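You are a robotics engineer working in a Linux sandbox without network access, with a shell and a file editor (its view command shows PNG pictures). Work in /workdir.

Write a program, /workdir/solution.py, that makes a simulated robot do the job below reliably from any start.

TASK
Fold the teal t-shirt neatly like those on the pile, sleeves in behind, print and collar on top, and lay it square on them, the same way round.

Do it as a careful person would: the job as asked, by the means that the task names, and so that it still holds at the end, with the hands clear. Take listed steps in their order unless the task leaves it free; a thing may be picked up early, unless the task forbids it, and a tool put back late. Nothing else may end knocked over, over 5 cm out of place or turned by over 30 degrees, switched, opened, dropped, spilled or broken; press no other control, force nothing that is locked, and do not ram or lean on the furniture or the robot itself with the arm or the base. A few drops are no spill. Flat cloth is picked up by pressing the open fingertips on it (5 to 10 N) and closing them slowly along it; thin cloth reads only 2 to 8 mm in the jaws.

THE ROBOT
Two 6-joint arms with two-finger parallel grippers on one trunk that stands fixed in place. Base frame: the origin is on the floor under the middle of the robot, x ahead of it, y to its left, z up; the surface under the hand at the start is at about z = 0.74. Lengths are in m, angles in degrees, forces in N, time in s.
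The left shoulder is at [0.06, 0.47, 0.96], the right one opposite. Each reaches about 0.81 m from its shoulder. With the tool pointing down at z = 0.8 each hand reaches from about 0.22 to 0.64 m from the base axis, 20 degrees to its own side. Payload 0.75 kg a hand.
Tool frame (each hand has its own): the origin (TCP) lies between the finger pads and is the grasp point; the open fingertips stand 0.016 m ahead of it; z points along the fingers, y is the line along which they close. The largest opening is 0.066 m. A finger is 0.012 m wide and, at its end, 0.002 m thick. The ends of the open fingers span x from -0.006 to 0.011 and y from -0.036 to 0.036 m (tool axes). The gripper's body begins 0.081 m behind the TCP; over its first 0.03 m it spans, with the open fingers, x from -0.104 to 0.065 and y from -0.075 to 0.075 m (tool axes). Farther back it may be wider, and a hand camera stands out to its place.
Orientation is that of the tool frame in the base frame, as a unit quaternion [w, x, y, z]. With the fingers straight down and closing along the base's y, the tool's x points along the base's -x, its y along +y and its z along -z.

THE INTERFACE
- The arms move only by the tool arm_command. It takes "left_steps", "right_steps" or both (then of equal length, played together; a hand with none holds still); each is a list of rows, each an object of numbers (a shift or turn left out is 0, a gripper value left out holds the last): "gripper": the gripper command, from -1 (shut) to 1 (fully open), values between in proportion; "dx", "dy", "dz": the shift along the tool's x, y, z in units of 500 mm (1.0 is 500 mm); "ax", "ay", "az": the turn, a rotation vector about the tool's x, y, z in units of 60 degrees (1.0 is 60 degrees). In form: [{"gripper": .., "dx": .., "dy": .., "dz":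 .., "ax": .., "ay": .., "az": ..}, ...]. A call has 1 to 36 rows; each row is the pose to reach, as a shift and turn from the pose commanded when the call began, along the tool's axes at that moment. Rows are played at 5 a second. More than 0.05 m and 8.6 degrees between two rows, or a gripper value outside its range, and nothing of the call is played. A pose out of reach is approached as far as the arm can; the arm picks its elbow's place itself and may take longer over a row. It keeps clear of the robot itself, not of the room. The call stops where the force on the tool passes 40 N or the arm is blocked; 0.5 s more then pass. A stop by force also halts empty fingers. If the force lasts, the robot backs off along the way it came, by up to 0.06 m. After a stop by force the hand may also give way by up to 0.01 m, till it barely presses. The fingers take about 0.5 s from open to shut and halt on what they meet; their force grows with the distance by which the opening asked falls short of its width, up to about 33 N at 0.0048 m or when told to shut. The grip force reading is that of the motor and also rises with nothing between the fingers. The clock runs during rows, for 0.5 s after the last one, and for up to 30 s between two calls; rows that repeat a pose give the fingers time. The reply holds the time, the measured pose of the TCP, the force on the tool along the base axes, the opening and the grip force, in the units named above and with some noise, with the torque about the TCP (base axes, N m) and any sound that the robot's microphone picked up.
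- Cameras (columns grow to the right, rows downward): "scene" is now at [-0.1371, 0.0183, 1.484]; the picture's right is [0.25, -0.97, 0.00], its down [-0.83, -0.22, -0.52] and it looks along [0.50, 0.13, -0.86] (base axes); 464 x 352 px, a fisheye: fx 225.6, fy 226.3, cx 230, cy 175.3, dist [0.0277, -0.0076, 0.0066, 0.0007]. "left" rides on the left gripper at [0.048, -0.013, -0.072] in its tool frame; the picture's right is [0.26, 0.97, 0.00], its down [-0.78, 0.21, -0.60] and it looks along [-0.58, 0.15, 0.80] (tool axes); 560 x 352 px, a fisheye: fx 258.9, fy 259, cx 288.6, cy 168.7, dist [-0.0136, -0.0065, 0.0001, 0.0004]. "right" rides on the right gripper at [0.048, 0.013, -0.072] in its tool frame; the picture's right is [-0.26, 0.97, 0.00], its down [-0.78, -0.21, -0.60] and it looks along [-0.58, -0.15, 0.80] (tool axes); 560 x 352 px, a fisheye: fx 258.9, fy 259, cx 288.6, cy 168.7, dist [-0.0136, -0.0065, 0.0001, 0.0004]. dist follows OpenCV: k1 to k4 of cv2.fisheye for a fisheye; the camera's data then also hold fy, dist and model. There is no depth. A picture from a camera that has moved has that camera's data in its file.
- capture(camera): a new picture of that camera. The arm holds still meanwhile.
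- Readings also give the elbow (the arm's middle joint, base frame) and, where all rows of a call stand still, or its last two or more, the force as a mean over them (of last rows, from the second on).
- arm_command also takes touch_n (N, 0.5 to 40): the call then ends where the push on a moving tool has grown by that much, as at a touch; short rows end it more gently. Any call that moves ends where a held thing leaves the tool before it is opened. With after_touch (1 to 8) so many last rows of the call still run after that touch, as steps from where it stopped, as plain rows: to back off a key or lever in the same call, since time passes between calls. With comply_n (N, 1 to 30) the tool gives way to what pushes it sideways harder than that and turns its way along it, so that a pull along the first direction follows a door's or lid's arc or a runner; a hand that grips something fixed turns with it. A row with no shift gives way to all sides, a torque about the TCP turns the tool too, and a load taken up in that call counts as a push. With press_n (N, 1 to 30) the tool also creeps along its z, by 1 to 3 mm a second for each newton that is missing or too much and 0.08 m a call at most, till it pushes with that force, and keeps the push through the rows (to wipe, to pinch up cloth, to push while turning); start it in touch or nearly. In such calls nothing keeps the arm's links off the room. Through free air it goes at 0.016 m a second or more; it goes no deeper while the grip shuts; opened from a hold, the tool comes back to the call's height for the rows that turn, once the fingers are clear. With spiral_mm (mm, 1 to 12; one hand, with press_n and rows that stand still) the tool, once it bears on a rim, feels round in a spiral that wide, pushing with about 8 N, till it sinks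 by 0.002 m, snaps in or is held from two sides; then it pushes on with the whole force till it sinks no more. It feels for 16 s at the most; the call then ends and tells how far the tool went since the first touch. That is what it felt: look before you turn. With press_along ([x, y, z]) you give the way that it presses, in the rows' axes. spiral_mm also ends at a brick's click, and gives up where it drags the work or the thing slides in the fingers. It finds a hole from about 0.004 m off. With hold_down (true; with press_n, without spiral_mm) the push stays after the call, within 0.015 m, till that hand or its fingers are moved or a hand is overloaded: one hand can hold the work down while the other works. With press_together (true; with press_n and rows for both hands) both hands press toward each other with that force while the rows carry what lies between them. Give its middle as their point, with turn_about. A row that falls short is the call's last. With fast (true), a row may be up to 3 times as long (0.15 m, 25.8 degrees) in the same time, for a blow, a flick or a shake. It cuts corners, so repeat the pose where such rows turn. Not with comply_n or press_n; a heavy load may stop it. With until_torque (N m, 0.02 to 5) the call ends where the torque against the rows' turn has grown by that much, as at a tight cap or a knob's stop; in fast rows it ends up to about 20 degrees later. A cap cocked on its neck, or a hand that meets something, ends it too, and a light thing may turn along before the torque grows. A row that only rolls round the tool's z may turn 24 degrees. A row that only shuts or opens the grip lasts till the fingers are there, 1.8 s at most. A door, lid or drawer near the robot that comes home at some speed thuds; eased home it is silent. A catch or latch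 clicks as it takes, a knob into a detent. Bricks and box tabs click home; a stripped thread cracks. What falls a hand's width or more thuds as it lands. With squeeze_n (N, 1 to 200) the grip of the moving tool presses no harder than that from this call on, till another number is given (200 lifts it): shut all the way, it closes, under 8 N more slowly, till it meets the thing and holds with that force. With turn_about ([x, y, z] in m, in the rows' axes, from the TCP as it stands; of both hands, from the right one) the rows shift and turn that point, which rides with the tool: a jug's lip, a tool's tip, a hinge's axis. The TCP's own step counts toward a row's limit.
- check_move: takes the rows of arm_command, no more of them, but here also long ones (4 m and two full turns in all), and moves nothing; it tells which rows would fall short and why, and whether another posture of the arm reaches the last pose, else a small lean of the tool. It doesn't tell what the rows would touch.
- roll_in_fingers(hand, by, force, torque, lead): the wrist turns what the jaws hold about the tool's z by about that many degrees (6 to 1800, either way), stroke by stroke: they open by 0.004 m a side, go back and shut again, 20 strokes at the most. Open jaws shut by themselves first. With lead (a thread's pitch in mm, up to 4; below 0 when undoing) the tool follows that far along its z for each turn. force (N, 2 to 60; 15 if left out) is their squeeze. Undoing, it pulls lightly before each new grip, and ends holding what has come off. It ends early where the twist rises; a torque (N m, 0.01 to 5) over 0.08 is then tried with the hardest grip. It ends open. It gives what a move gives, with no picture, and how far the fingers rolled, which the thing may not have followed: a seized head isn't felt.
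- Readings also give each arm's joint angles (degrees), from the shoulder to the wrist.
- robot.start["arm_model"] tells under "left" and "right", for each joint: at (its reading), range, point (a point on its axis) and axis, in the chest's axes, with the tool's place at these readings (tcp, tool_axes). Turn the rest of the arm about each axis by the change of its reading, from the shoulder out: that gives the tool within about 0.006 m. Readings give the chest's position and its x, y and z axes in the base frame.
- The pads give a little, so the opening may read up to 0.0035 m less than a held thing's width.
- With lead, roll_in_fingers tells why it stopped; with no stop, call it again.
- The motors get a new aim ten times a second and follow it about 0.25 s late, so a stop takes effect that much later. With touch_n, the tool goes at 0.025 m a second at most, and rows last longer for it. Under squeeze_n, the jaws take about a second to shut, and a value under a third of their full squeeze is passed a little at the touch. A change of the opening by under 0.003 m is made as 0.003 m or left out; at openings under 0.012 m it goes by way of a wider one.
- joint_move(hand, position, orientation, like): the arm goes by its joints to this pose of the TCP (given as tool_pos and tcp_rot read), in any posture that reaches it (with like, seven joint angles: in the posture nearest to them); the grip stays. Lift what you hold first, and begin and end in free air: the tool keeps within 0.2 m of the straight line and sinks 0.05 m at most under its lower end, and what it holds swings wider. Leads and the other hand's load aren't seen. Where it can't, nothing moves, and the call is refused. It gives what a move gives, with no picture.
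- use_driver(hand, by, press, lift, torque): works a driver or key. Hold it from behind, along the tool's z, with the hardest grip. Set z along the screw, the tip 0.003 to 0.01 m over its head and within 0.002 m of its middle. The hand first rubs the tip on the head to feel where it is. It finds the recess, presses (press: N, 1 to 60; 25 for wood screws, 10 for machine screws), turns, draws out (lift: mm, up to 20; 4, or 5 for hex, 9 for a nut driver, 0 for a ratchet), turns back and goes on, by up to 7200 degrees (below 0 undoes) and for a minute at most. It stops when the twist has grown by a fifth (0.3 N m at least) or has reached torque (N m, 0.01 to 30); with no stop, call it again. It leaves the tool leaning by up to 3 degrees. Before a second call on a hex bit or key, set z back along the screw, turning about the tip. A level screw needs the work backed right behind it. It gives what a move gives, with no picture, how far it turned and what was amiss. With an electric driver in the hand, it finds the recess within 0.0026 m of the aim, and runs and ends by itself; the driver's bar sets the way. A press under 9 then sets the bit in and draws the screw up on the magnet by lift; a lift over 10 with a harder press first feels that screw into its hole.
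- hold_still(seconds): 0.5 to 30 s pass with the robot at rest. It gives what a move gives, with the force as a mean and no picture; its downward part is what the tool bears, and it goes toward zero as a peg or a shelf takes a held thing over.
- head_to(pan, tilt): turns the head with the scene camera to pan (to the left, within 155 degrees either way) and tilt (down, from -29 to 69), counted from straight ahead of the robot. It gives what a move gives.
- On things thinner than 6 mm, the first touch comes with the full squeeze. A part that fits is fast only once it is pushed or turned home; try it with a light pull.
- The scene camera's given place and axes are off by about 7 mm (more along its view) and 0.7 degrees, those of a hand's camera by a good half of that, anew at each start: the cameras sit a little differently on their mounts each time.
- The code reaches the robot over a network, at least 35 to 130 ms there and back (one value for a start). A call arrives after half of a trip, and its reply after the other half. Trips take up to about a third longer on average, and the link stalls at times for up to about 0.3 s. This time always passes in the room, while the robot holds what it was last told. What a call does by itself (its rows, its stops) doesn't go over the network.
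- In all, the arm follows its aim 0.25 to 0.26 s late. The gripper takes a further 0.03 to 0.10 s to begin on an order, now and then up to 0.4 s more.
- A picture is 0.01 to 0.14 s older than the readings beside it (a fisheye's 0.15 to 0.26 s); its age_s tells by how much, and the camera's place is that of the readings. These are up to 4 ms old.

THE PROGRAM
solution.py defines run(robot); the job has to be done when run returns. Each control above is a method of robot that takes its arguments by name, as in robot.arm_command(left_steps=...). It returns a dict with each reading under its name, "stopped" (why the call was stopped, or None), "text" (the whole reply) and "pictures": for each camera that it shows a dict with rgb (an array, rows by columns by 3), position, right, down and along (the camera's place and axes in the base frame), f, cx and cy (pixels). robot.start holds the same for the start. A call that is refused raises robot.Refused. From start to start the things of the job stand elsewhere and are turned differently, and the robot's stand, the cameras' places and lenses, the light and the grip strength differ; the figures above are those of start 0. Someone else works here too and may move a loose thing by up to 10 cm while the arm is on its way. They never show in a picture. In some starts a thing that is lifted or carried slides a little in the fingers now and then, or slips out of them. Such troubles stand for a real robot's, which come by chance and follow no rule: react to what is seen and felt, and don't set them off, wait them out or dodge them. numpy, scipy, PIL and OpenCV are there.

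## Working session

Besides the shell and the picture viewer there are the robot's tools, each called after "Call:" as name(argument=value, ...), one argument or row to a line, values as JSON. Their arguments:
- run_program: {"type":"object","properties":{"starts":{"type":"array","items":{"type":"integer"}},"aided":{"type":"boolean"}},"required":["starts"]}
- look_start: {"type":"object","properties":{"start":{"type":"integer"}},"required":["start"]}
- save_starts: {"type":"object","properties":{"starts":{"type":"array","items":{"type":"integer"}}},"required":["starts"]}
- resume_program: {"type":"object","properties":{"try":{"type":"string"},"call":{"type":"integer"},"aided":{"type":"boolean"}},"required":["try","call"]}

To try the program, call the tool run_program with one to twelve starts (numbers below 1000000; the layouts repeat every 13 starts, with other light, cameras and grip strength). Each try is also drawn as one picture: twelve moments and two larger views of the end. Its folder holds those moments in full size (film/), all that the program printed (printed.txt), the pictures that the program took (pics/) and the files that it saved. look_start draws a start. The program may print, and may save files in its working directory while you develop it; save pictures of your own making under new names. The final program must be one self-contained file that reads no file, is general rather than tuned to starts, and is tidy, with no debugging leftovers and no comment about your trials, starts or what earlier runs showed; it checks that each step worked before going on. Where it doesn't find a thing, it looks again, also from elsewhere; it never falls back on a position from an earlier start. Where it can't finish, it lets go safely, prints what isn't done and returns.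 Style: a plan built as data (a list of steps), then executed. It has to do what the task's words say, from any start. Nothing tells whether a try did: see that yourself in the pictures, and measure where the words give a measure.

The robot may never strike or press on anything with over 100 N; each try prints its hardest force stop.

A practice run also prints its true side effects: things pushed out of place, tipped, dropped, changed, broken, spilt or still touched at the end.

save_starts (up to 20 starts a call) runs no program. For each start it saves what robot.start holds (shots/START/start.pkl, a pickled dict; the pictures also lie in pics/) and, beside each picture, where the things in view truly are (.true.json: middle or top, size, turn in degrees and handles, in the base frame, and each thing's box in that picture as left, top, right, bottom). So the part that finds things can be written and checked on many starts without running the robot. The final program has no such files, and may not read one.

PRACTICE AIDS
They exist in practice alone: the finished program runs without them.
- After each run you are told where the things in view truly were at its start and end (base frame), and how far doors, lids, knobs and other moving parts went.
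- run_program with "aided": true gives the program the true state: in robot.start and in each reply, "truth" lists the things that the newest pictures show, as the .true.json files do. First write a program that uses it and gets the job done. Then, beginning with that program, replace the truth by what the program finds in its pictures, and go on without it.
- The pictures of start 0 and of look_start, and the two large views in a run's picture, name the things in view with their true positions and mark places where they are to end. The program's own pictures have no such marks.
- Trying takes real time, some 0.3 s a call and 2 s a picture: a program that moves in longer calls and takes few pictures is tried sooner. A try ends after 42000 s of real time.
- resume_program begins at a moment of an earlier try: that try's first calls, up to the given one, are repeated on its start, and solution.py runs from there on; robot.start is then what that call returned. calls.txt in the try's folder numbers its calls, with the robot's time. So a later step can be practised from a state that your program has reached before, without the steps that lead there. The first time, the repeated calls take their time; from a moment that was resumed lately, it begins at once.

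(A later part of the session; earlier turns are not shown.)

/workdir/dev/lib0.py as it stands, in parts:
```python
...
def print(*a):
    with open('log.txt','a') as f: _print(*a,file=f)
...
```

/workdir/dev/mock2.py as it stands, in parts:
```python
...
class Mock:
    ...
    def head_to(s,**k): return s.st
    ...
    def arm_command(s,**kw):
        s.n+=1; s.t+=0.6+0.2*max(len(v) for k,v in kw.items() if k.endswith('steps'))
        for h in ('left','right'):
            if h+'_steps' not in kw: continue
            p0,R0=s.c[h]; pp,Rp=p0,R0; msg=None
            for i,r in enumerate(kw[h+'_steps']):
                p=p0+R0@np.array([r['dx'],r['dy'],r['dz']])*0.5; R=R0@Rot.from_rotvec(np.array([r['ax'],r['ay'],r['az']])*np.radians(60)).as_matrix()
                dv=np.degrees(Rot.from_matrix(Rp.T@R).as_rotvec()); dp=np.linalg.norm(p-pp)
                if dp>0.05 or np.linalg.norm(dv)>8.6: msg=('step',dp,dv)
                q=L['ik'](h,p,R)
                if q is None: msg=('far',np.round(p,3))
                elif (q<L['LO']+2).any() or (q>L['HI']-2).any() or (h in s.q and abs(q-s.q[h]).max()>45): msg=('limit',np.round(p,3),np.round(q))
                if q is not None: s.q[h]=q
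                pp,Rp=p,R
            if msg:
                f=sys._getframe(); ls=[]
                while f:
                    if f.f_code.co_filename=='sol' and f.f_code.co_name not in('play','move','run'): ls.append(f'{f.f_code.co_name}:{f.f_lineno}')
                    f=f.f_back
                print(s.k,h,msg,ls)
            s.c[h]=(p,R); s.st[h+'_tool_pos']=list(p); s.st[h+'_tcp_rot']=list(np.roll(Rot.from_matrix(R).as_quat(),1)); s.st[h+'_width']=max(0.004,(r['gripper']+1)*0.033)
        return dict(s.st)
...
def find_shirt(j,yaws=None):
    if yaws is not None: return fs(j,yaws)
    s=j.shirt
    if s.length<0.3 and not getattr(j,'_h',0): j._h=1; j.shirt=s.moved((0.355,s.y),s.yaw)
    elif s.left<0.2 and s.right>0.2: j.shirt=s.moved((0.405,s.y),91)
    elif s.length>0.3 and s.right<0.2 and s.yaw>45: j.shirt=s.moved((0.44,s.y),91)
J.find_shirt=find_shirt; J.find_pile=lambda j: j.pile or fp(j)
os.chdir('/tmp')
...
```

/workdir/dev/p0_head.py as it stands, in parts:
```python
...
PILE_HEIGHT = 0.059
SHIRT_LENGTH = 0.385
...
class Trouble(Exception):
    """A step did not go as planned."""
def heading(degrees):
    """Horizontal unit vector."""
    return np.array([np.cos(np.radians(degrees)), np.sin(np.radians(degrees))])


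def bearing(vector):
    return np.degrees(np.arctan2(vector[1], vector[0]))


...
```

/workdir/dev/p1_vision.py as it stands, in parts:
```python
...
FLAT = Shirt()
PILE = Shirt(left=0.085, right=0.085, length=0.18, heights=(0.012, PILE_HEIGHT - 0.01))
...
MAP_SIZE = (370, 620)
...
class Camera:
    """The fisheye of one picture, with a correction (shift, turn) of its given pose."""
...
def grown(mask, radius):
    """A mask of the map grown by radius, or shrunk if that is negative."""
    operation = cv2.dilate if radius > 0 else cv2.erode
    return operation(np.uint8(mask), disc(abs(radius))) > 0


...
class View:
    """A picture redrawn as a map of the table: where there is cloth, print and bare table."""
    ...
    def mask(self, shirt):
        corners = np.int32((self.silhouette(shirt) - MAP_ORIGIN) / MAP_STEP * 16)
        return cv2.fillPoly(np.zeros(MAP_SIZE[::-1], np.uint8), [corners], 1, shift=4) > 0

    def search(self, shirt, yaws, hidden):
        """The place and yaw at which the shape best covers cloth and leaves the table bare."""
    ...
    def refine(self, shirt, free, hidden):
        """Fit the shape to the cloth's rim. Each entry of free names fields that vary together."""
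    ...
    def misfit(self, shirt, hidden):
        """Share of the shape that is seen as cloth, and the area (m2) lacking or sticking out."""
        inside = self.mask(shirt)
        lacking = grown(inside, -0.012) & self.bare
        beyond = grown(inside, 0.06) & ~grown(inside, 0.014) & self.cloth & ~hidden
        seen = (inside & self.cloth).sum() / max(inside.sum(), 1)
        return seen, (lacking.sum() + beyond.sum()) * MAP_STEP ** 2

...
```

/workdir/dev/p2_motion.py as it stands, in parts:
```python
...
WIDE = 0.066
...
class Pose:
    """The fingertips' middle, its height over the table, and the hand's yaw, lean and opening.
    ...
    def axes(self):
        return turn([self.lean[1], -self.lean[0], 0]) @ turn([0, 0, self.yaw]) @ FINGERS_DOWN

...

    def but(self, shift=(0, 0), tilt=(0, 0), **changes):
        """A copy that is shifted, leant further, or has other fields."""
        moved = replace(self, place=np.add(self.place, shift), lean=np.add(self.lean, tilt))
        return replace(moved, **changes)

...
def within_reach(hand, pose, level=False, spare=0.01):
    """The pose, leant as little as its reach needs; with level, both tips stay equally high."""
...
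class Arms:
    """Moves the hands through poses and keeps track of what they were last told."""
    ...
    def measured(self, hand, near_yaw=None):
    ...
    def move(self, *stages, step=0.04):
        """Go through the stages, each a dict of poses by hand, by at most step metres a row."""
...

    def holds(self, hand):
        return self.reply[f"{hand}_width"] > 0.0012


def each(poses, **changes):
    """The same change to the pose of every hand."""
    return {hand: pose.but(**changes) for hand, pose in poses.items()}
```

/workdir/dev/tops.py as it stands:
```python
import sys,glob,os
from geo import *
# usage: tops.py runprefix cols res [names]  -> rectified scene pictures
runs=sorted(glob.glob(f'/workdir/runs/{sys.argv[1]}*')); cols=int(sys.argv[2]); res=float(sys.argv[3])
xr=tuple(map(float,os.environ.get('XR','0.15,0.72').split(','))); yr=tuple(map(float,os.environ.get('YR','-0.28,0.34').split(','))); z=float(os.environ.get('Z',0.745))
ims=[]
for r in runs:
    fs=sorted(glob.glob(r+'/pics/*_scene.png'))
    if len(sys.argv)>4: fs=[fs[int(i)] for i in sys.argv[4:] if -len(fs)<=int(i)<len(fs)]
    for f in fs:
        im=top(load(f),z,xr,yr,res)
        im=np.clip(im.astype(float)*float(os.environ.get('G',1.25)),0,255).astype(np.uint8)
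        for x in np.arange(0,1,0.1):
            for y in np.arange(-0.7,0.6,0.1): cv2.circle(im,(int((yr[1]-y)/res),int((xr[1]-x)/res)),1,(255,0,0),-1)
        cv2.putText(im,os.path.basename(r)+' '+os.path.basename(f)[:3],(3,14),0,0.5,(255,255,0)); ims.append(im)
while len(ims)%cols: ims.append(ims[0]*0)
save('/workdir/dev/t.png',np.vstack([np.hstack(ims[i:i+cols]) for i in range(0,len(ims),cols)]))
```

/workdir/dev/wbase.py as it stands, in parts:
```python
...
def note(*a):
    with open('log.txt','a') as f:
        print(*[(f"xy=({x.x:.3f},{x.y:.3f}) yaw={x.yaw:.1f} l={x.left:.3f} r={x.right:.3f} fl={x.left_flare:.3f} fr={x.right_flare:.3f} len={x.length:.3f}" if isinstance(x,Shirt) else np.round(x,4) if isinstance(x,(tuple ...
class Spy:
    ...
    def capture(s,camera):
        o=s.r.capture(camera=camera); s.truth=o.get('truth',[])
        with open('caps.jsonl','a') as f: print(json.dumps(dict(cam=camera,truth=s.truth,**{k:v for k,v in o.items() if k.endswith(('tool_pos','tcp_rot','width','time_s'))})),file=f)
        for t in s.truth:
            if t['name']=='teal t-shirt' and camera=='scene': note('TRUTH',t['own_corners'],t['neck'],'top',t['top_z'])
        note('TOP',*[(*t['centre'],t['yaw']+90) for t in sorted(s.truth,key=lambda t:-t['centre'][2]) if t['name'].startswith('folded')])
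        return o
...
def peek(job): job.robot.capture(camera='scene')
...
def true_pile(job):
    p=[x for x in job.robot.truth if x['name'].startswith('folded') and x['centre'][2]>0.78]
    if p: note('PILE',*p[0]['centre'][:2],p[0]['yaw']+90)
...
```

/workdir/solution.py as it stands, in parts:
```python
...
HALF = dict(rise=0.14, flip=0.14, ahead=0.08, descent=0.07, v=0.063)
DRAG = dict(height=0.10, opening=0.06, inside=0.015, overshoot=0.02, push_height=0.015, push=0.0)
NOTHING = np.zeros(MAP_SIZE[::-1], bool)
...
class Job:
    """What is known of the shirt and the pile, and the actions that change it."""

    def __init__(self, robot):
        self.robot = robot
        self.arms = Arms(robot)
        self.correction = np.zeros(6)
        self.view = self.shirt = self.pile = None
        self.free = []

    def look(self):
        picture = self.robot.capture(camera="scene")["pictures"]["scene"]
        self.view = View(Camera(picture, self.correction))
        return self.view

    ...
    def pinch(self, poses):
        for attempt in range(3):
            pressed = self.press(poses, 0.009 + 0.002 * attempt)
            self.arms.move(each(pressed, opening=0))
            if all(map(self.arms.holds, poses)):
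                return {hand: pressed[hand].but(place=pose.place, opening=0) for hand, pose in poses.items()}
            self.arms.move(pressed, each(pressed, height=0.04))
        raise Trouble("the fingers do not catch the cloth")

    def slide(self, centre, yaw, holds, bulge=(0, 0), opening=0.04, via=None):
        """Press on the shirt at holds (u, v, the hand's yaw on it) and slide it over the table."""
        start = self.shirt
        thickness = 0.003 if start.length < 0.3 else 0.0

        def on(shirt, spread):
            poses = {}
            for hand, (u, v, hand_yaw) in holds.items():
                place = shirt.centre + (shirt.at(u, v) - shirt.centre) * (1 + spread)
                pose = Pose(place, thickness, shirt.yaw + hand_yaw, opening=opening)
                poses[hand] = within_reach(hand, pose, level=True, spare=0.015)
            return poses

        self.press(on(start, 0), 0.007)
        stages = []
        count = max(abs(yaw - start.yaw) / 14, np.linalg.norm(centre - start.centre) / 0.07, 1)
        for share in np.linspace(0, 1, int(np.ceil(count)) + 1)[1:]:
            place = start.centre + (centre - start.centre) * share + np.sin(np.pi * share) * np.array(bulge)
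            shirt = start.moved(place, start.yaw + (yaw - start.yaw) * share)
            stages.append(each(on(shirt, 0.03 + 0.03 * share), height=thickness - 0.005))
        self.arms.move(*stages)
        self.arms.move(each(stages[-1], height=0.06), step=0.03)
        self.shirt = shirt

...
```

View /workdir/dev/t2.png

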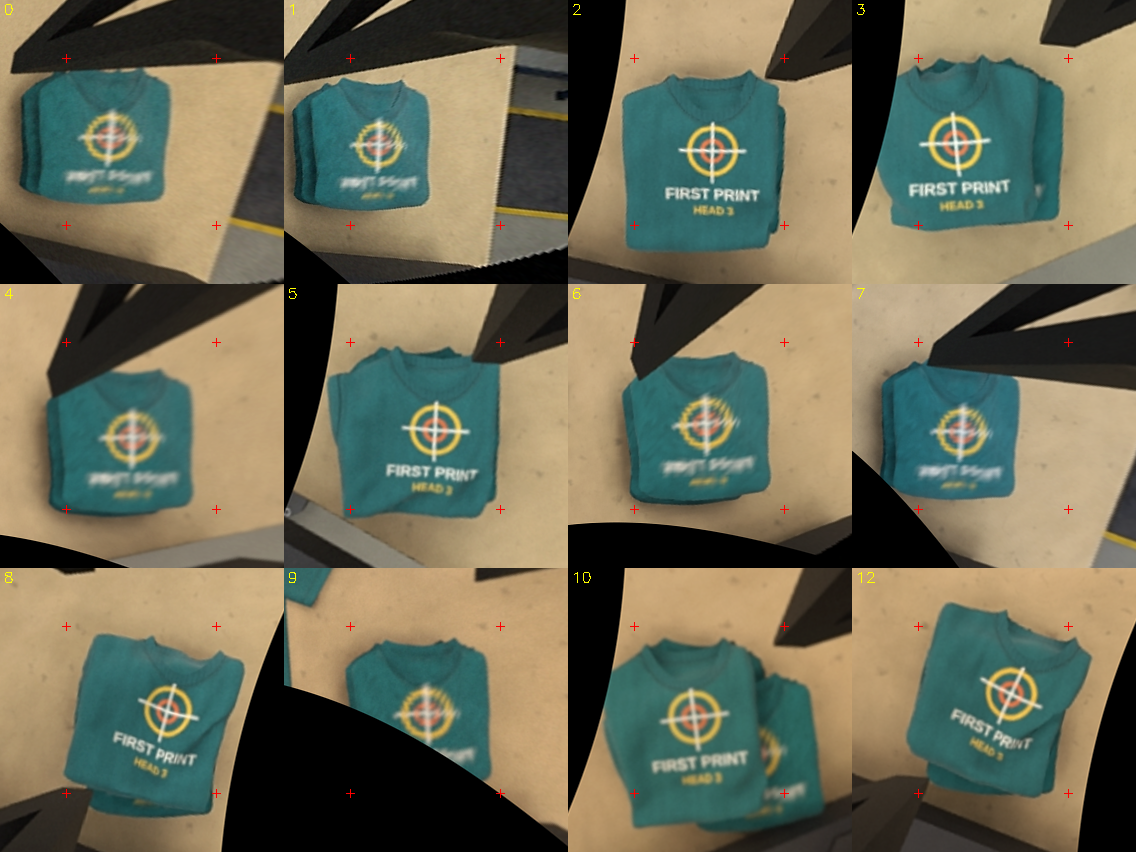

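```bash
cd /workdir/dev; cp p3_steps.py p3_old_tuck.py
python3 - <<'E'
s=open('p2_motion.py').read()
s=s.replace('''    def but(self, shift=(0, 0), tilt=(0, 0), **changes):
        """A copy that is shifted, leant further, or has other fields."""
        moved = replace(self, place=np.add(self.place, shift), lean=np.add(self.lean, tilt))
''','''    def but(self, shift=(0, 0), rise=0.0, tilt=(0, 0), **changes):
        """A copy that is shifted, raised, leant further, or has other fields."""
        moved = replace(self, place=np.add(self.place, shift), height=self.height + rise,
                        lean=np.add(self.lean, tilt))
''')
s=s.replace('''    def holds(self, hand):''','''    def push(self, hand):
        return self.reply[f"{hand}_contact_force"][2]

    def holds(self, hand):''')
open('p2_motion.py','w').write(s)
E
cat > p3_steps.py <<'E'


# ---------------------------------------------------------------- the job

STRIP_HALF_WIDTH = 0.088
PAR = dict(flip_open=0.05, flip_end=0.58, flip_top=0.32, flip_tilt=0, hem_in=0.012, hem_end=0.062, sleeve_end=0.022, side_arc=0.85, iron=0.0,
           half_u=0.345, half_end=0.07, half_arc=0.85, half_open=0.05)
DRAG = dict(height=0.10, opening=0.06, inside=0.015, overshoot=0.01, push_height=0.03, push=-0.006)
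NOTHING = np.zeros(MAP_SIZE[::-1], bool)
RESTING = {"left": Pose(np.array([0.36, 0.31]), 0.15, 0), "right": Pose(np.array([0.40, -0.25]), 0.17, 0)}
SIDES = {"left": 1, "right": -1}


class Job:
    """What is known of the shirt and the pile, and the actions that change it."""

    def __init__(self, robot):
        self.robot = robot
        self.arms = Arms(robot)
        self.correction = np.zeros(6)
        self.view = self.shirt = self.pile = None
        self.free = []

    def look(self):
        picture = self.robot.capture(camera="scene")["pictures"]["scene"]
        self.view = View(Camera(picture, self.correction))
        return self.view

    def find_shirt(self, yaws=None):
        view = self.look()
        hidden = grown(view.mask(self.pile), 0.016) if self.pile else NOTHING
        yaws = self.shirt.yaw + np.arange(-24, 25, 8) if yaws is None else yaws
        self.shirt = view.refine(view.search(self.shirt, yaws, hidden), self.free, hidden)
        note("shirt", self.shirt, view.misfit(self.shirt, hidden))

    def find_pile(self):
        hidden = grown(self.view.mask(self.shirt), 0.01)
        self.pile = self.view.refine(self.view.search(PILE, range(-36, 37, 9), hidden), [], hidden)
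        note("pile", self.pile, self.view.misfit(self.pile, hidden))

    def survey(self):
        self.robot.head_to(pan=-10, tilt=52)
        self.shirt = FLAT
        self.find_shirt(range(-180, 180, 12))
        self.calibrate()
        self.find_pile()

    def rest(self, **yaws):
        self.arms.move({hand: RESTING[hand].but(yaw=yaw) for hand, yaw in yaws.items()}, step=0.048)

    def press(self, poses, force):
        """Set the open fingertips on the cloth with about that force; returns the poses told."""
        arms = self.arms
        poses = {hand: within_reach(hand, pose, level=True, spare=0.015) for hand, pose in poses.items()}
        arms.move(each(poses, rise=0.07), each(poses, rise=0.018))
        idle = {hand: arms.push(hand) for hand in poses}
        poses = {hand: pose.but(shift=np.clip(pose.place - arms.measured(hand).place, -0.008, 0.008), rise=-0.009)
                 for hand, pose in poses.items()}
        for _ in range(5):
            arms.move(poses, step=0.015)
            lacking = {hand: force + idle[hand] - arms.push(hand) for hand in poses}
            if max(lacking.values()) < 1.5:
                return poses
            poses = {hand: pose.but(rise=-np.clip(lacking[hand] / 1000, 0, 0.006)) for hand, pose in poses.items()}
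        raise Trouble("the fingers do not meet the table")

    def pinch(self, poses):
        """Pinch up the cloth; returns the poses at which the shut fingers touch the table."""
        arms = self.arms
        for force in (6.5, 8, 9):
            pressed = self.press(poses, force)
            floors = {hand: arms.measured(hand).height for hand in poses}
            arms.move(each(pressed, opening=0))
            if all(map(arms.holds, poses)):
                return {hand: pressed[hand].but(place=pose.place, height=floors[hand], opening=0)
                        for hand, pose in poses.items()}
            arms.move(pressed, each(pressed, height=0.04))
        raise Trouble("the fingers do not catch the cloth")

    def slide(self, centre, yaw, holds, bulge=(0, 0), opening=0.04):
        """Press on the shirt at holds (u, v, the hand's yaw on it) and slide it over the table."""
        start = self.shirt

        def on(shirt, spread, heights):
            poses = {}
            for hand, (u, v, hand_yaw) in holds.items():
                place = shirt.centre + (shirt.at(u, v) - shirt.centre) * (1 + spread)
                pose = Pose(place, heights[hand], shirt.yaw + hand_yaw, opening=opening)
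                poses[hand] = within_reach(hand, pose, level=True, spare=0.015)
            return poses

        pressed = self.press(on(start, 0, dict.fromkeys(holds, 0.003)), 4.5)
        heights = {hand: pose.height + 0.002 for hand, pose in pressed.items()}
        stages = []
        count = max(abs(yaw - start.yaw) / 14, np.linalg.norm(centre - start.centre) / 0.07, 1)
        for share in np.linspace(0, 1, int(np.ceil(count)) + 1)[1:]:
            place = start.centre + (centre - start.centre) * share + np.sin(np.pi * share) * np.array(bulge)
            shirt = start.moved(place, start.yaw + (yaw - start.yaw) * share)
            stages.append(on(shirt, 0.03 + 0.03 * share, heights))
        self.arms.move(*stages)
        self.arms.move(each(stages[-1], height=0.06), step=0.03)
        self.shirt = shirt

    def turn_shirt(self):
        self.slide(np.array([0.46, 0.02]), 93, {"left": (0.26, 0.125, 0), "right": (0.10, -0.09, 0)}, (0.02, 0.04))
        self.rest(left=-90, right=90)
        self.find_shirt()

    def lengthwise_grips(self, collar, hem, lean=0):
        """Both hands at points (u, v) of the shirt, closing across it."""
        shirt = self.shirt
        return {"left": Pose(shirt.at(*collar), 0, shirt.yaw - 180, -lean * shirt.up),
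                "right": Pose(shirt.at(*hem), 0, shirt.yaw, lean * shirt.up)}

    def flip_over(self):
        """Lift the near fold line till the shirt hangs, and lay it down print under, side on top."""
        shirt, arms = self.shirt, self.arms
        held = self.pinch(self.lengthwise_grips((0.335, 0.076), (0.035, 0.07), 20))
        held = {hand: pose.but(shift=shirt.up * 0.002 * SIDES[hand]) for hand, pose in held.items()}
        start, end = shirt.at(0.19, 0.073)[0], PAR["flip_end"]

        def at(x, rise, tilt=0, opening=0):
            return each(held, shift=(x - start, 0), rise=rise, tilt=(-tilt, 0), opening=opening)

        top, tilt = PAR["flip_top"], PAR["flip_tilt"]
        arms.move(at(start, 0.03), at(start - 0.02, 0.17), at(0.25, top))
        peek(self)
        arms.move(at(0.31, 0.275), at(0.35, 0.22), at(0.43, 0.17), at(end - 0.02, 0.025, tilt), at(end, 0.003, tilt), step=0.025)
        peek(self)
        arms.move(at(end, 0.003, tilt, PAR["flip_open"]), at(end, 0.06, tilt, PAR["flip_open"]), step=0.03)
        self.rest(left=-90, right=90)
        self.shirt = replace(shirt, x=end - 0.075, right=STRIP_HALF_WIDTH, heights=(0.005,))
        self.free = [("right",), ("right_flare",)]
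        self.find_shirt()

    def carry_over(self, held, ends, arc, opening, iron=0.0):
        """Carry pinched cloth along half circles to the ends, and let it go there."""
        def at(angle):
            return {hand: pose.but(shift=(ends[hand] - pose.place) * (1 - np.cos(angle)) / 2,
                                   rise=0.004 + arc * np.sin(angle) * np.linalg.norm(ends[hand] - pose.place) / 2)
                    for hand, pose in held.items()}

        self.arms.move(*map(at, np.linspace(0, np.pi, 11)[1:]), step=0.03)
        peek(self)
        opened = each(at(np.pi), opening=opening)
        way = heading(bearing(ends["right"] - held["right"].place))
        ironed = [each(opened, shift=way * iron)] if iron else []
        self.arms.move(opened, *ironed, each(opened, shift=way * iron, rise=0.06), step=0.03)

    def fold_side(self):
        shirt = self.shirt
        held = self.pinch(self.lengthwise_grips((0.285, 0.20), (0.03, 0.151 - PAR["hem_in"])))
        ends = {"left": shirt.at(0.287, PAR["sleeve_end"]), "right": shirt.at(0.028, PAR["hem_end"])}
        self.carry_over(held, ends, PAR["side_arc"], 0.05, PAR["iron"])
        self.rest(left=-181, right=-36)
        self.shirt = replace(shirt, left=STRIP_HALF_WIDTH, right=STRIP_HALF_WIDTH, right_flare=0, heights=(0.008,))
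        self.free = [("left", "right"), ("left_flare", "right_flare")]
        self.find_shirt()

    def turn_strip(self):
        self.slide(np.array([0.45, 0.0]), 182, {"left": (0.32, -0.045, -270), "right": (0.10, 0.04, -126)}, (0, -0.01))
        self.arms.move({hand: Pose(np.array([0.42, 0.2 * side]), 0.12, -90 * side, (0, -25 * side)) for hand, side in SIDES.items()})
        self.find_shirt()

    def fold_half(self):
        shirt = self.shirt
        grips = {hand: Pose(shirt.at(PAR["half_u"], -0.063 * side), 0.003, shirt.yaw - 180 - 90 * side, 35 * side * shirt.across)
                 for hand, side in SIDES.items()}
        held = self.pinch(grips)
        ends = {hand: shirt.at(PAR["half_end"], -0.066 * side) for hand, side in SIDES.items()}
        self.carry_over(held, ends, PAR["half_arc"], PAR["half_open"])
        self.rest(left=-90, right=30)
        self.shirt = replace(shirt.moved(shirt.at(0.1, 0), shirt.yaw - 180), length=0.19, left_flare=0, right_flare=0, heights=(0.012,))
        self.free = [("left", "right"), ("length",)]
        self.find_shirt()

    def bring_to_pile(self):
        pile, shirt = self.pile, self.shirt
        goal = pile.centre + pile.up * 0.24 + pile.across * 0.2
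        self.slide(goal, pile.yaw + 0.1 * (pile.yaw - shirt.yaw), {"right": (SHIRT_LENGTH - shirt.length / 2 - 0.02, 0, 25)}, opening=WIDE)
        self.arms.move({"right": Pose(pile.centre + pile.up * 0.22 - pile.across * 0.06, 0.16, pile.yaw - 48)})
        self.find_shirt()
        self.find_pile()

    def drag_on_pile(self):
        pile, shirt, arms = self.pile, self.shirt, self.arms
        corner = shirt.at(shirt.bottom, -shirt.right)
        inward = heading(bearing(shirt.centre - corner))
        grip = Pose(corner + inward * DRAG["inside"], 0.003, bearing(inward) - 90, opening=DRAG["opening"])
        held = self.pinch({"right": grip})["right"]
        back = heading(bearing(inward) + pile.yaw - shirt.yaw)
        goal = pile.centre + pile.up * 0.0124 - back * (np.linalg.norm(shirt.centre - corner) - 0.012 + DRAG["overshoot"])
        end = Pose(goal, PILE_HEIGHT + 0.016, bearing(back) - 90, opening=0)
        high = DRAG["height"]
        arms.move({"right": held.but(height=0.04)}, {"right": held.but(height=high)}, step=0.02)
        arms.move({"right": end.but(shift=back * 0.07, height=high)}, {"right": end}, step=0.02)
        peek(self)
        arms.move({"right": end.but(opening=0.03)}, {"right": end.but(opening=0.03, height=0.15)})

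    def square_pile(self):
        pile, arms = self.pile, self.arms
        inward = heading(pile.yaw + 45)
        corner = pile.centre + pile.up * (0.0124 - 0.095) - pile.across * 0.088
        home = Pose(corner + inward * (0.0245 + DRAG["push"]), DRAG["push_height"], pile.yaw + 45, opening=WIDE)
        start = home.but(shift=-inward * 0.035)
        arms.move({"right": start.but(height=0.15)}, {"right": start})
        arms.move({"right": home}, {"right": home}, step=0.01)
        arms.move({"right": home.but(shift=-inward * 0.025)}, {"right": home.but(shift=-inward * 0.025, height=0.15)}, step=0.03)
E
cat > w10.py <<'E'
def overview(job,yaw):
    p=Pose(np.zeros(2),0,yaw,heading(yaw+180)*12,WIDE); cam=p.tcp+p.axes@np.array([0.048,0.013,-0.072])
    job.arms.move({'right':p.but(shift=job.pile.centre-0.04*job.pile.up-cam[:2],height=0.82+0.36-cam[2])},step=0.045)
    job.robot.capture(camera='right'); peek(job)
def calibrate(job):
    T=[t for t in job.robot.truth if t['name']=='teal t-shirt'][0]; c=np.array(T['own_corners'])[:,:2]
    e=job.shirt.centre-((c[0]+c[1])/2+T['neck'][:2])/2; job.correction[:2]-=e; note('offset',e)
    true_pile(job); job.find_shirt()
Job.calibrate=calibrate
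def layout(robot):
    T=[t for t in robot.start['truth'] if t['name']=='teal t-shirt'][0]
    LAY=[(0.423,0.035),(0.453,0.061),(0.423,0.016),(0.474,-0.041),(0.495,-0.087),(0.484,0.015),(0.426,-0.061),(0.441,-0.047),(0.433,-0.077),(0.433,-0.076),(0.428,0.04),(0.502,-0.089),(0.401,0.07)]
    return int(np.argmin([np.hypot(T['centre'][0]-a,T['centre'][1]-b) for a,b in LAY]))
E
cat > v10.py <<'E'
def run(robot):
    job=Job(Spy(robot)); k=layout(robot)
    PAR.update([dict(),dict(flip_open=0.025,flip_end=0.56),dict(flip_tilt=12,flip_end=0.56,flip_top=0.30)][k%3])
    PAR.update([dict(),dict(iron=0.025),dict(hem_in=0.02,hem_end=0.06,sleeve_end=0.012,iron=0.025),dict(hem_in=0.005,hem_end=0.045,side_arc=1.0)][k%4])
    PAR.update([dict(),dict(half_u=0.355,half_end=0.06,half_arc=0.7,half_open=0.03)][k//2%2])
    DRAG.update(height=(0.11,0.125,0.14)[k%3]); note('variant',k,PAR,DRAG)
    try:
        for f in (job.survey,job.turn_shirt,job.flip_over,job.fold_side,job.turn_strip,job.fold_half,job.bring_to_pile,job.drag_on_pile,lambda:overview(job,job.pile.yaw)):
            note('==',f.__name__); f()
    except (Trouble,robot.Refused) as e: print('ABORT',f.__name__,str(e)[-110:]); note(traceback.format_exc())
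E
python3 - <<'E'
s=open('mock2.py').read()
a=s.index("    s=j.shirt\n"); b=s.index("J.find_shirt=")
s=s[:a]+"    if 80<j.shirt.yaw<100: j.shirt=j.shirt.moved(j.shirt.centre,91)\n"+s[b:]
s=s.replace("s.st[h+'_width']=max(","s.st[h+'_contact_force']=[0,0,max(0,(0.745-(p+R@[0.0025,0,0.016])[2])*1000)]; s.st[h+'_width']=max(")
open('mock2.py','w').write(s)
E
cat p0_head.py p1_vision.py p2_motion.py p3_steps.py wbase.py w10.py v10.py > ../solution.py; python3 mock2.py 0 1 2 3 4 5 6 7 8 9 10 11 12
```

```text
ABORT turn_shirt a place is out of the right hand's reach
0 time 3; ABORT turn_shirt a place is out of the right hand's reach
1 time 3; ABORT turn_shirt a place is out of the right hand's reach
2 time 3; ABORT turn_shirt a place is out of the right hand's reach
3 time 3; ABORT turn_shirt a place is out of the right hand's reach
4 time 4; ABORT turn_shirt a place is out of the right hand's reach
5 time 4; ABORT turn_shirt a place is out of the right hand's reach
6 time 3; ABORT turn_shirt a place is out of the right hand's reach
7 time 4; ABORT turn_shirt a place is out of the right hand's reach
8 time 3; ABORT turn_shirt a place is out of the right hand's reach
9 time 3; ABORT turn_shirt a place is out of the right hand's reach
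10 time 3; ABORT turn_shirt a place is out of the right hand's reach
11 time 4; ABORT turn_shirt a place is out of the right hand's reach
12 time 3; 
```

```bash
cd /workdir/dev; rm -f /tmp/log.txt; V=1 python3 mock2.py 0; cut -c1-200 /tmp/log.txt | tail -22
```

```text
ABORT turn_shirt a place is out of the right hand's reach
0 time 3; variant 0 {'flip_open': 0.05, 'flip_end': 0.58, 'flip_top': 0.32, 'flip_tilt': 0, 'hem_in': 0.012, 'hem_end': 0.062, 'sleeve_end': 0.022, 'side_arc': 0.85, 'iron': 0.0, 'half_u': 0.345, 'half_end': 0.
== survey
TRUTH [[0.192, 0.142, 0.742], [0.252, -0.153, 0.742], [0.567, -0.171, 0.743], [0.476, 0.281, 0.743]] [0.599, 0.071, 0.742] top 0.749
TOP [ 0.344 -0.401  0.791 12.   ] [ 0.343 -0.392  0.77  14.   ] [ 0.34  -0.399  0.75  11.   ]
shirt xy=(0.406,0.044) yaw=11.1 l=0.300 r=0.300 fl=0.000 fr=0.000 len=0.385 [0.9435 0.    ]
offset [-0.0041  0.0115]
PILE 0.344 -0.401 12.0
pile xy=(0.328,-0.384) yaw=11.6 l=0.085 r=0.085 fl=0.000 fr=0.000 len=0.180 [8.964e-01 4.000e-04]
== turn_shirt
 t=0.0 l aim=[0.449 0.18 ] h=0.021 err=[0 0 0] Fz=0 w=0.04 r aim=[ 0.333 -0.062] h=0.021 err=[0 0 0] Fz=0 w=0.04
 t=0.0 l aim=[0.449 0.18 ] h=-0.006 err=[0 0 0] Fz=8.999999999998787 w=0.04 r aim=[ 0.333 -0.062] h=-0.006 err=[0 0 0] Fz=9.000000000000675 w=0.04
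Traceback (most recent call last):
  File "sol", line 664, in run
  File "sol", line 509, in turn_shirt
  File "sol", line 503, in slide
  File "sol", line 493, in on
  File "sol", line 338, in within_reach
Trouble: a place is out of the right hand's reach
```

```bash
cd /workdir/dev; sed -i 's/"right": (0.10, -0.09, 0)}/"right": (0.10, -0.09, -30)}/' p3_steps.py; cat p0_head.py p1_vision.py p2_motion.py p3_steps.py wbase.py w10.py v10.py > ../solution.py; python3 mock2.py 0 1 2 3 4 5 6 7 8 9 10 11 12
```

```text
0 time 84; 1 time 85; 2 time 85; 3 time 87; 4 time 87; 5 time 87; 6 time 87; 7 time 86; 8 time 85; 9 time 85; 10 time 85; 11 right ('limit', array([ 0.518, -0.516,  1.1  ]), array([ -5.,  36.,  29.,  -1., 125.,  -4.])) ['overview:645', '<lambda>:663']
11 time 88; 12 time 85; 
```

Call:
run_program(
  starts=[39,40,41,42,43,44,45,46,47,48,49,50],
  aided=true,
)

```text
start 39: the program ran to its end; ended at 120 s after 64 calls; force stops 0; side effects: none; picture: runs/012_start39/film.png
truly, at the start (base frame, m): teal t-shirt middle [0.423, 0.035, 0.742], its own corners (two of the hem, then the upper outer ends) [[0.192, 0.142, 0.742], [0.252, -0.153, 0.742], [0.567, -0.171, 0.743], [0.476, 0.281, 0.743]], the middle of its top edge [0.599, 0.071, 0.742], 100% lying open; folded teal t-shirt middle [0.344, -0.401, 0.791], turned -78.0 degrees; folded teal t-shirt middle [0.343, -0.392, 0.77], turned -76.0 degrees; folded teal t-shirt middle [0.34, -0.399, 0.75], turned -79.0 degrees
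truly, at the end (base frame, m): teal t-shirt middle [0.324, -0.4, 0.814], its own corners (two of the hem, then the upper outer ends) [[0.397, -0.361, 0.808], [0.409, -0.382, 0.815], [0.361, -0.428, 0.809], [0.365, -0.428, 0.817]], the middle of its top edge [0.41, -0.365, 0.816], 25% lying open; folded teal t-shirt middle [0.334, -0.415, 0.791], turned -78.0 degrees; folded teal t-shirt middle [0.343, -0.392, 0.77], turned -76.0 degrees; folded teal t-shirt middle [0.34, -0.399, 0.75], turned -79.0 degrees

start 40: the program ran to its end; ended at 120 s after 67 calls; force stops 0; side effects: none; picture: runs/012_start40/film.png
truly, at the start (base frame, m): teal t-shirt middle [0.453, 0.061, 0.742], its own corners (two of the hem, then the upper outer ends) [[0.244, 0.206, 0.742], [0.252, -0.095, 0.742], [0.56, -0.166, 0.743], [0.547, 0.294, 0.743]], the middle of its top edge [0.633, 0.066, 0.742], 100% lying open; folded teal t-shirt middle [0.348, -0.386, 0.791], turned -84.0 degrees; folded teal t-shirt middle [0.348, -0.378, 0.77], turned -83.0 degrees
truly, at the end (base frame, m): teal t-shirt middle [0.336, -0.389, 0.816], its own corners (two of the hem, then the upper outer ends) [[0.412, -0.342, 0.813], [0.4, -0.361, 0.817], [0.361, -0.411, 0.816], [0.367, -0.444, 0.808]], the middle of its top edge [0.424, -0.371, 0.809], 25% lying open; folded teal t-shirt middle [0.337, -0.397, 0.791], turned -85.0 degrees; folded teal t-shirt middle [0.348, -0.378, 0.77], turned -83.0 degrees; folded teal t-shirt middle [0.344, -0.385, 0.75], turned -86.0 degrees

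start 41: the program ran to its end; ended at 116 s after 61 calls; force stops 0; side effects: none; picture: runs/012_start41/film.png
truly, at the start (base frame, m): teal t-shirt middle [0.423, 0.016, 0.742], its own corners (two of the hem, then the upper outer ends) [[0.241, 0.195, 0.742], [0.198, -0.103, 0.742], [0.49, -0.226, 0.743], [0.555, 0.23, 0.743]], the middle of its top edge [0.601, -0.009, 0.742], 100% lying open; folded teal t-shirt middle [0.357, -0.362, 0.791], turned -79.0 degrees; folded teal t-shirt middle [0.357, -0.353, 0.77], turned -77.0 degrees; folded teal t-shirt middle [0.353, -0.361, 0.75], turned -80.0 degrees
truly, at the end (base frame, m): teal t-shirt middle [0.327, -0.374, 0.815], its own corners (two of the hem, then the upper outer ends) [[0.408, -0.335, 0.818], [0.397, -0.349, 0.823], [0.361, -0.369, 0.811], [0.362, -0.423, 0.818]], the middle of its top edge [0.413, -0.341, 0.821], 24% lying open; folded teal t-shirt middle [0.357, -0.362, 0.791], turned -79.0 degrees; folded teal t-shirt middle [0.357, -0.353, 0.77], turned -77.0 degrees; folded teal t-shirt middle [0.353, -0.361, 0.75], turned -80.0 degrees

start 42: the program ran to its end; ended at 107 s after 62 calls; force stops 0; side effects: none; picture: runs/012_start42/film.png
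truly, at the start (base frame, m): teal t-shirt middle [0.474, -0.041, 0.742], its own corners (two of the hem, then the upper outer ends) [[0.274, 0.117, 0.742], [0.263, -0.184, 0.742], [0.566, -0.275, 0.743], [0.583, 0.185, 0.743]], the middle of its top edge [0.654, -0.048, 0.742], 100% lying open; folded teal t-shirt middle [0.453, -0.484, 0.791], turned -112.0 degrees; folded teal t-shirt middle [0.453, -0.48, 0.77], turned -111.0 degrees; folded teal t-shirt middle [0.445, -0.484, 0.75], turned -114.0 degrees
truly, at the end (base frame, m): teal t-shirt middle [0.424, -0.494, 0.814], its own corners (two of the hem, then the upper outer ends) [[0.513, -0.538, 0.81], [0.502, -0.52, 0.816], [0.423, -0.5, 0.811], [0.409, -0.553, 0.814]], the middle of its top edge [0.502, -0.532, 0.82], 25% lying open; folded teal t-shirt middle [0.453, -0.484, 0.791], turned -112.0 degrees; folded teal t-shirt middle [0.453, -0.48, 0.77], turned -111.0 degrees; folded teal t-shirt middle [0.445, -0.484, 0.75], turned -114.0 degrees

start 43: the program ran to its end; ended at 112 s after 60 calls; force stops 0; side effects: none; picture: runs/012_start43/film.png
truly, at the start (base frame, m): teal t-shirt middle [0.495, -0.087, 0.742], its own corners (two of the hem, then the upper outer ends) [[0.26, 0.01, 0.742], [0.332, -0.282, 0.742], [0.648, -0.286, 0.743], [0.538, 0.161, 0.743]], the middle of its top edge [0.67, -0.044, 0.742], 100% lying open; folded teal t-shirt middle [0.367, -0.467, 0.791], turned -102.0 degrees; folded teal t-shirt middle [0.367, -0.462, 0.77], turned -101.0 degrees; folded teal t-shirt middle [0.36, -0.467, 0.75], turned -104.0 degrees
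truly, at the end (base frame, m): teal t-shirt middle [0.345, -0.477, 0.815], its own corners (two of the hem, then the upper outer ends) [[0.426, -0.469, 0.809], [0.429, -0.491, 0.815], [0.372, -0.485, 0.812], [0.367, -0.545, 0.806]], the middle of its top edge [0.439, -0.489, 0.823], 26% lying open; folded teal t-shirt middle [0.367, -0.467, 0.791], turned -102.0 degrees; folded teal t-shirt middle [0.367, -0.462, 0.77], turned -101.0 degrees; folded teal t-shirt middle [0.36, -0.467, 0.75], turned -104.0 degrees

start 44: the program ran to its end; ended at 116 s after 62 calls; force stops 0; side effects: none; picture: runs/012_start44/film.png
truly, at the start (base frame, m): teal t-shirt middle [0.484, 0.015, 0.742], its own corners (two of the hem, then the upper outer ends) [[0.344, 0.227, 0.742], [0.24, -0.056, 0.743], [0.5, -0.236, 0.743], [0.658, 0.197, 0.743]], the middle of its top edge [0.654, -0.047, 0.742], 100% lying open; folded teal t-shirt middle [0.38, -0.409, 0.791], turned -60.0 degrees; folded teal t-shirt middle [0.376, -0.408, 0.77], turned -59.0 degrees; folded teal t-shirt middle [0.375, -0.414, 0.75], turned -61.0 degrees
truly, at the end (base frame, m): teal t-shirt middle [0.371, -0.436, 0.815], its own corners (two of the hem, then the upper outer ends) [[0.438, -0.377, 0.817], [0.441, -0.391, 0.816], [0.384, -0.402, 0.81], [0.426, -0.481, 0.821]], the middle of its top edge [0.445, -0.379, 0.821], 26% lying open; folded teal t-shirt middle [0.38, -0.409, 0.791], turned -60.0 degrees; folded teal t-shirt middle [0.376, -0.408, 0.77], turned -59.0 degrees; folded teal t-shirt middle [0.375, -0.414, 0.75], turned -61.0 degrees

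start 45: the program ran to its end; ended at 69 s after 32 calls; force stops 1, the hardest at 40 N; side effects: sample tee is still touched; picture: runs/012_start45/film.png
truly, at the start (base frame, m): teal t-shirt middle [0.426, -0.061, 0.742], its own corners (two of the hem, then the upper outer ends) [[0.225, 0.095, 0.742], [0.216, -0.206, 0.742], [0.52, -0.294, 0.743], [0.534, 0.166, 0.743]], the middle of its top edge [0.606, -0.067, 0.742], 100% lying open; folded teal t-shirt middle [0.365, -0.437, 0.791], turned -110.0 degrees; folded teal t-shirt middle [0.365, -0.433, 0.77], turned -109.0 degrees; folded teal t-shirt middle [0.357, -0.437, 0.75], turned -111.0 degrees
truly, at the end (base frame, m): teal t-shirt middle [0.461, 0.047, 0.749], its own corners (two of the hem, then the upper outer ends) [[0.591, -0.105, 0.748], [0.576, -0.099, 0.778], [0.381, 0.127, 0.76], [0.39, 0.095, 0.744]], the middle of its top edge [0.341, 0.167, 0.742], 39% lying open; folded teal t-shirt middle [0.365, -0.433, 0.77], turned -109.0 degrees; folded teal t-shirt middle [0.357, -0.437, 0.75], turned -111.0 degrees; folded teal t-shirt middle [0.365, -0.437, 0.791], turned -110.0 degrees
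ABORT turn_strip ol passed its limit at 40 N (the readings are from after the stop); the commanded pose is now the measured one

start 46: the program ran to its end; ended at 74 s after 41 calls; force stops 0; side effects: sample tee is still touched; picture: runs/012_start46/film.png
truly, at the start (base frame, m): teal t-shirt middle [0.441, -0.047, 0.742], its own corners (two of the hem, then the upper outer ends) [[0.215, 0.069, 0.742], [0.262, -0.228, 0.742], [0.577, -0.259, 0.743], [0.504, 0.196, 0.743]], the middle of its top edge [0.619, -0.019, 0.742], 100% lying open; folded teal t-shirt middle [0.346, -0.446, 0.791], turned -72.0 degrees; folded teal t-shirt middle [0.344, -0.437, 0.77], turned -71.0 degrees; folded teal t-shirt middle [0.341, -0.445, 0.75], turned -73.0 degrees
truly, at the end (base frame, m): teal t-shirt middle [0.443, -0.016, 0.751], its own corners (two of the hem, then the upper outer ends) [[0.642, -0.03, 0.748], [0.636, -0.02, 0.762], [0.366, -0.021, 0.763], [0.347, -0.053, 0.768]], the middle of its top edge [0.276, -0.011, 0.764], 42% lying open; folded teal t-shirt middle [0.344, -0.437, 0.77], turned -71.0 degrees; folded teal t-shirt middle [0.346, -0.446, 0.791], turned -72.0 degrees; folded teal t-shirt middle [0.341, -0.445, 0.75], turned -73.0 degrees
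ABORT fold_half stopped in row 3 (left hand): the held thing left the tool; the commanded pose is now the measured one

start 47: the program ran to its end; ended at 102 s after 52 calls; force stops 0; side effects: none; picture: runs/012_start47/film.png
truly, at the start (base frame, m): teal t-shirt middle [0.433, -0.077, 0.742], its own corners (two of the hem, then the upper outer ends) [[0.211, 0.048, 0.742], [0.247, -0.251, 0.742], [0.561, -0.293, 0.743], [0.505, 0.164, 0.743]], the middle of its top edge [0.612, -0.055, 0.742], 100% lying open; folded teal t-shirt middle [0.363, -0.419, 0.791], turned -71.0 degrees; folded teal t-shirt middle [0.361, -0.41, 0.77], turned -70.0 degrees; folded teal t-shirt middle [0.358, -0.418, 0.75], turned -72.0 degrees
truly, at the end (base frame, m): teal t-shirt middle [0.434, -0.009, 0.748], its own corners (two of the hem, then the upper outer ends) [[0.633, -0.006, 0.759], [0.621, -0.022, 0.764], [0.344, -0.017, 0.771], [0.346, -0.055, 0.763]], the middle of its top edge [0.261, 0.006, 0.747], 46% lying open; folded teal t-shirt middle [0.361, -0.41, 0.77], turned -70.0 degrees; folded teal t-shirt middle [0.363, -0.419, 0.791], turned -71.0 degrees; folded teal t-shirt middle [0.358, -0.418, 0.75], turned -72.0 degrees
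ABORT fold_half the fingers do not catch the cloth

start 48: the program ran to its end; ended at 74 s after 37 calls; force stops 1, the hardest at 47 N; side effects: sample tee is still touched; picture: runs/012_start48/film.png
truly, at the start (base frame, m): teal t-shirt middle [0.433, -0.076, 0.742], its own corners (two of the hem, then the upper outer ends) [[0.212, 0.051, 0.742], [0.246, -0.249, 0.742], [0.559, -0.293, 0.743], [0.507, 0.165, 0.743]], the middle of its top edge [0.612, -0.055, 0.742], 100% lying open; folded teal t-shirt middle [0.321, -0.411, 0.791], turned -86.0 degrees; folded teal t-shirt middle [0.321, -0.403, 0.77], turned -84.0 degrees; folded teal t-shirt middle [0.316, -0.411, 0.75], turned -87.0 degrees
truly, at the end (base frame, m): teal t-shirt middle [0.457, -0.002, 0.749], its own corners (two of the hem, then the upper outer ends) [[0.658, -0.008, 0.748], [0.641, -0.065, 0.754], [0.359, -0.012, 0.764], [0.355, -0.036, 0.756]], the middle of its top edge [0.284, -0.004, 0.742], 40% lying open; folded teal t-shirt middle [0.321, -0.403, 0.77], turned -84.0 degrees; folded teal t-shirt middle [0.316, -0.411, 0.75], turned -87.0 degrees; folded teal t-shirt middle [0.321, -0.411, 0.791], turned -86.0 degrees
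ABORT fold_half ol passed its limit at 47 N (the readings are from after the stop); the commanded pose is now the measured one

start 49: the program ran to its end; ended at 108 s after 58 calls; force stops 0; side effects: none; picture: runs/012_start49/film.png
truly, at the start (base frame, m): teal t-shirt middle [0.428, 0.04, 0.742], its own corners (two of the hem, then the upper outer ends) [[0.189, 0.127, 0.742], [0.275, -0.162, 0.742], [0.591, -0.152, 0.743], [0.46, 0.29, 0.743]], the middle of its top edge [0.601, 0.091, 0.742], 100% lying open; folded teal t-shirt middle [0.351, -0.337, 0.791], turned -114.0 degrees; folded teal t-shirt middle [0.35, -0.334, 0.77], turned -113.0 degrees; folded teal t-shirt middle [0.342, -0.337, 0.75], turned -116.0 degrees
truly, at the end (base frame, m): teal t-shirt middle [0.316, -0.344, 0.814], its own corners (two of the hem, then the upper outer ends) [[0.406, -0.364, 0.809], [0.376, -0.386, 0.81], [0.347, -0.336, 0.809], [0.314, -0.416, 0.808]], the middle of its top edge [0.403, -0.379, 0.82], 25% lying open; folded teal t-shirt middle [0.351, -0.337, 0.791], turned -114.0 degrees; folded teal t-shirt middle [0.35, -0.334, 0.77], turned -113.0 degrees; folded teal t-shirt middle [0.342, -0.337, 0.75], turned -116.0 degrees

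start 50: the program ran to its end; ended at 76 s after 42 calls; force stops 1, the hardest at 43 N; side effects: sample tee is still touched; picture: runs/012_start50/film.png
truly, at the start (base frame, m): teal t-shirt middle [0.502, -0.089, 0.742], its own corners (two of the hem, then the upper outer ends) [[0.292, 0.056, 0.742], [0.301, -0.245, 0.742], [0.609, -0.316, 0.743], [0.596, 0.144, 0.743]], the middle of its top edge [0.682, -0.084, 0.742], 100% lying open; folded teal t-shirt middle [0.517, -0.494, 0.791], turned -90.0 degrees; folded teal t-shirt middle [0.518, -0.49, 0.77], turned -89.0 degrees; folded teal t-shirt middle [0.513, -0.496, 0.75], turned -92.0 degrees
truly, at the end (base frame, m): teal t-shirt middle [0.445, -0.004, 0.749], its own corners (two of the hem, then the upper outer ends) [[0.641, -0.007, 0.75], [0.631, -0.037, 0.754], [0.341, -0.007, 0.759], [0.339, -0.054, 0.752]], the middle of its top edge [0.277, -0.001, 0.742], 42% lying open
ABORT fold_half ol passed its limit at 43 N (the readings are from after the stop); the commanded pose is now the measured one
```

```bash
cd /workdir/dev; ls ../runs/012_start39/pics | grep scene.png | tr '\n' ' '; XR=0.2,0.68 YR=-0.22,0.27 python3 tops.py 012 6 0.002 6 8; cp t.png t2.png; XR=0.22,0.7 YR=-0.15,0.15 python3 tops.py 012 8 0.0016 9 11
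```

```text
000_scene.png 002_scene.png 003_scene.png 012_scene.png 019_scene.png 021_scene.png 024_scene.png 031_scene.png 035_scene.png 045_scene.png 054_scene.png 058_scene.png 065_scene.png 072_scene.png 076_scene.png 
```

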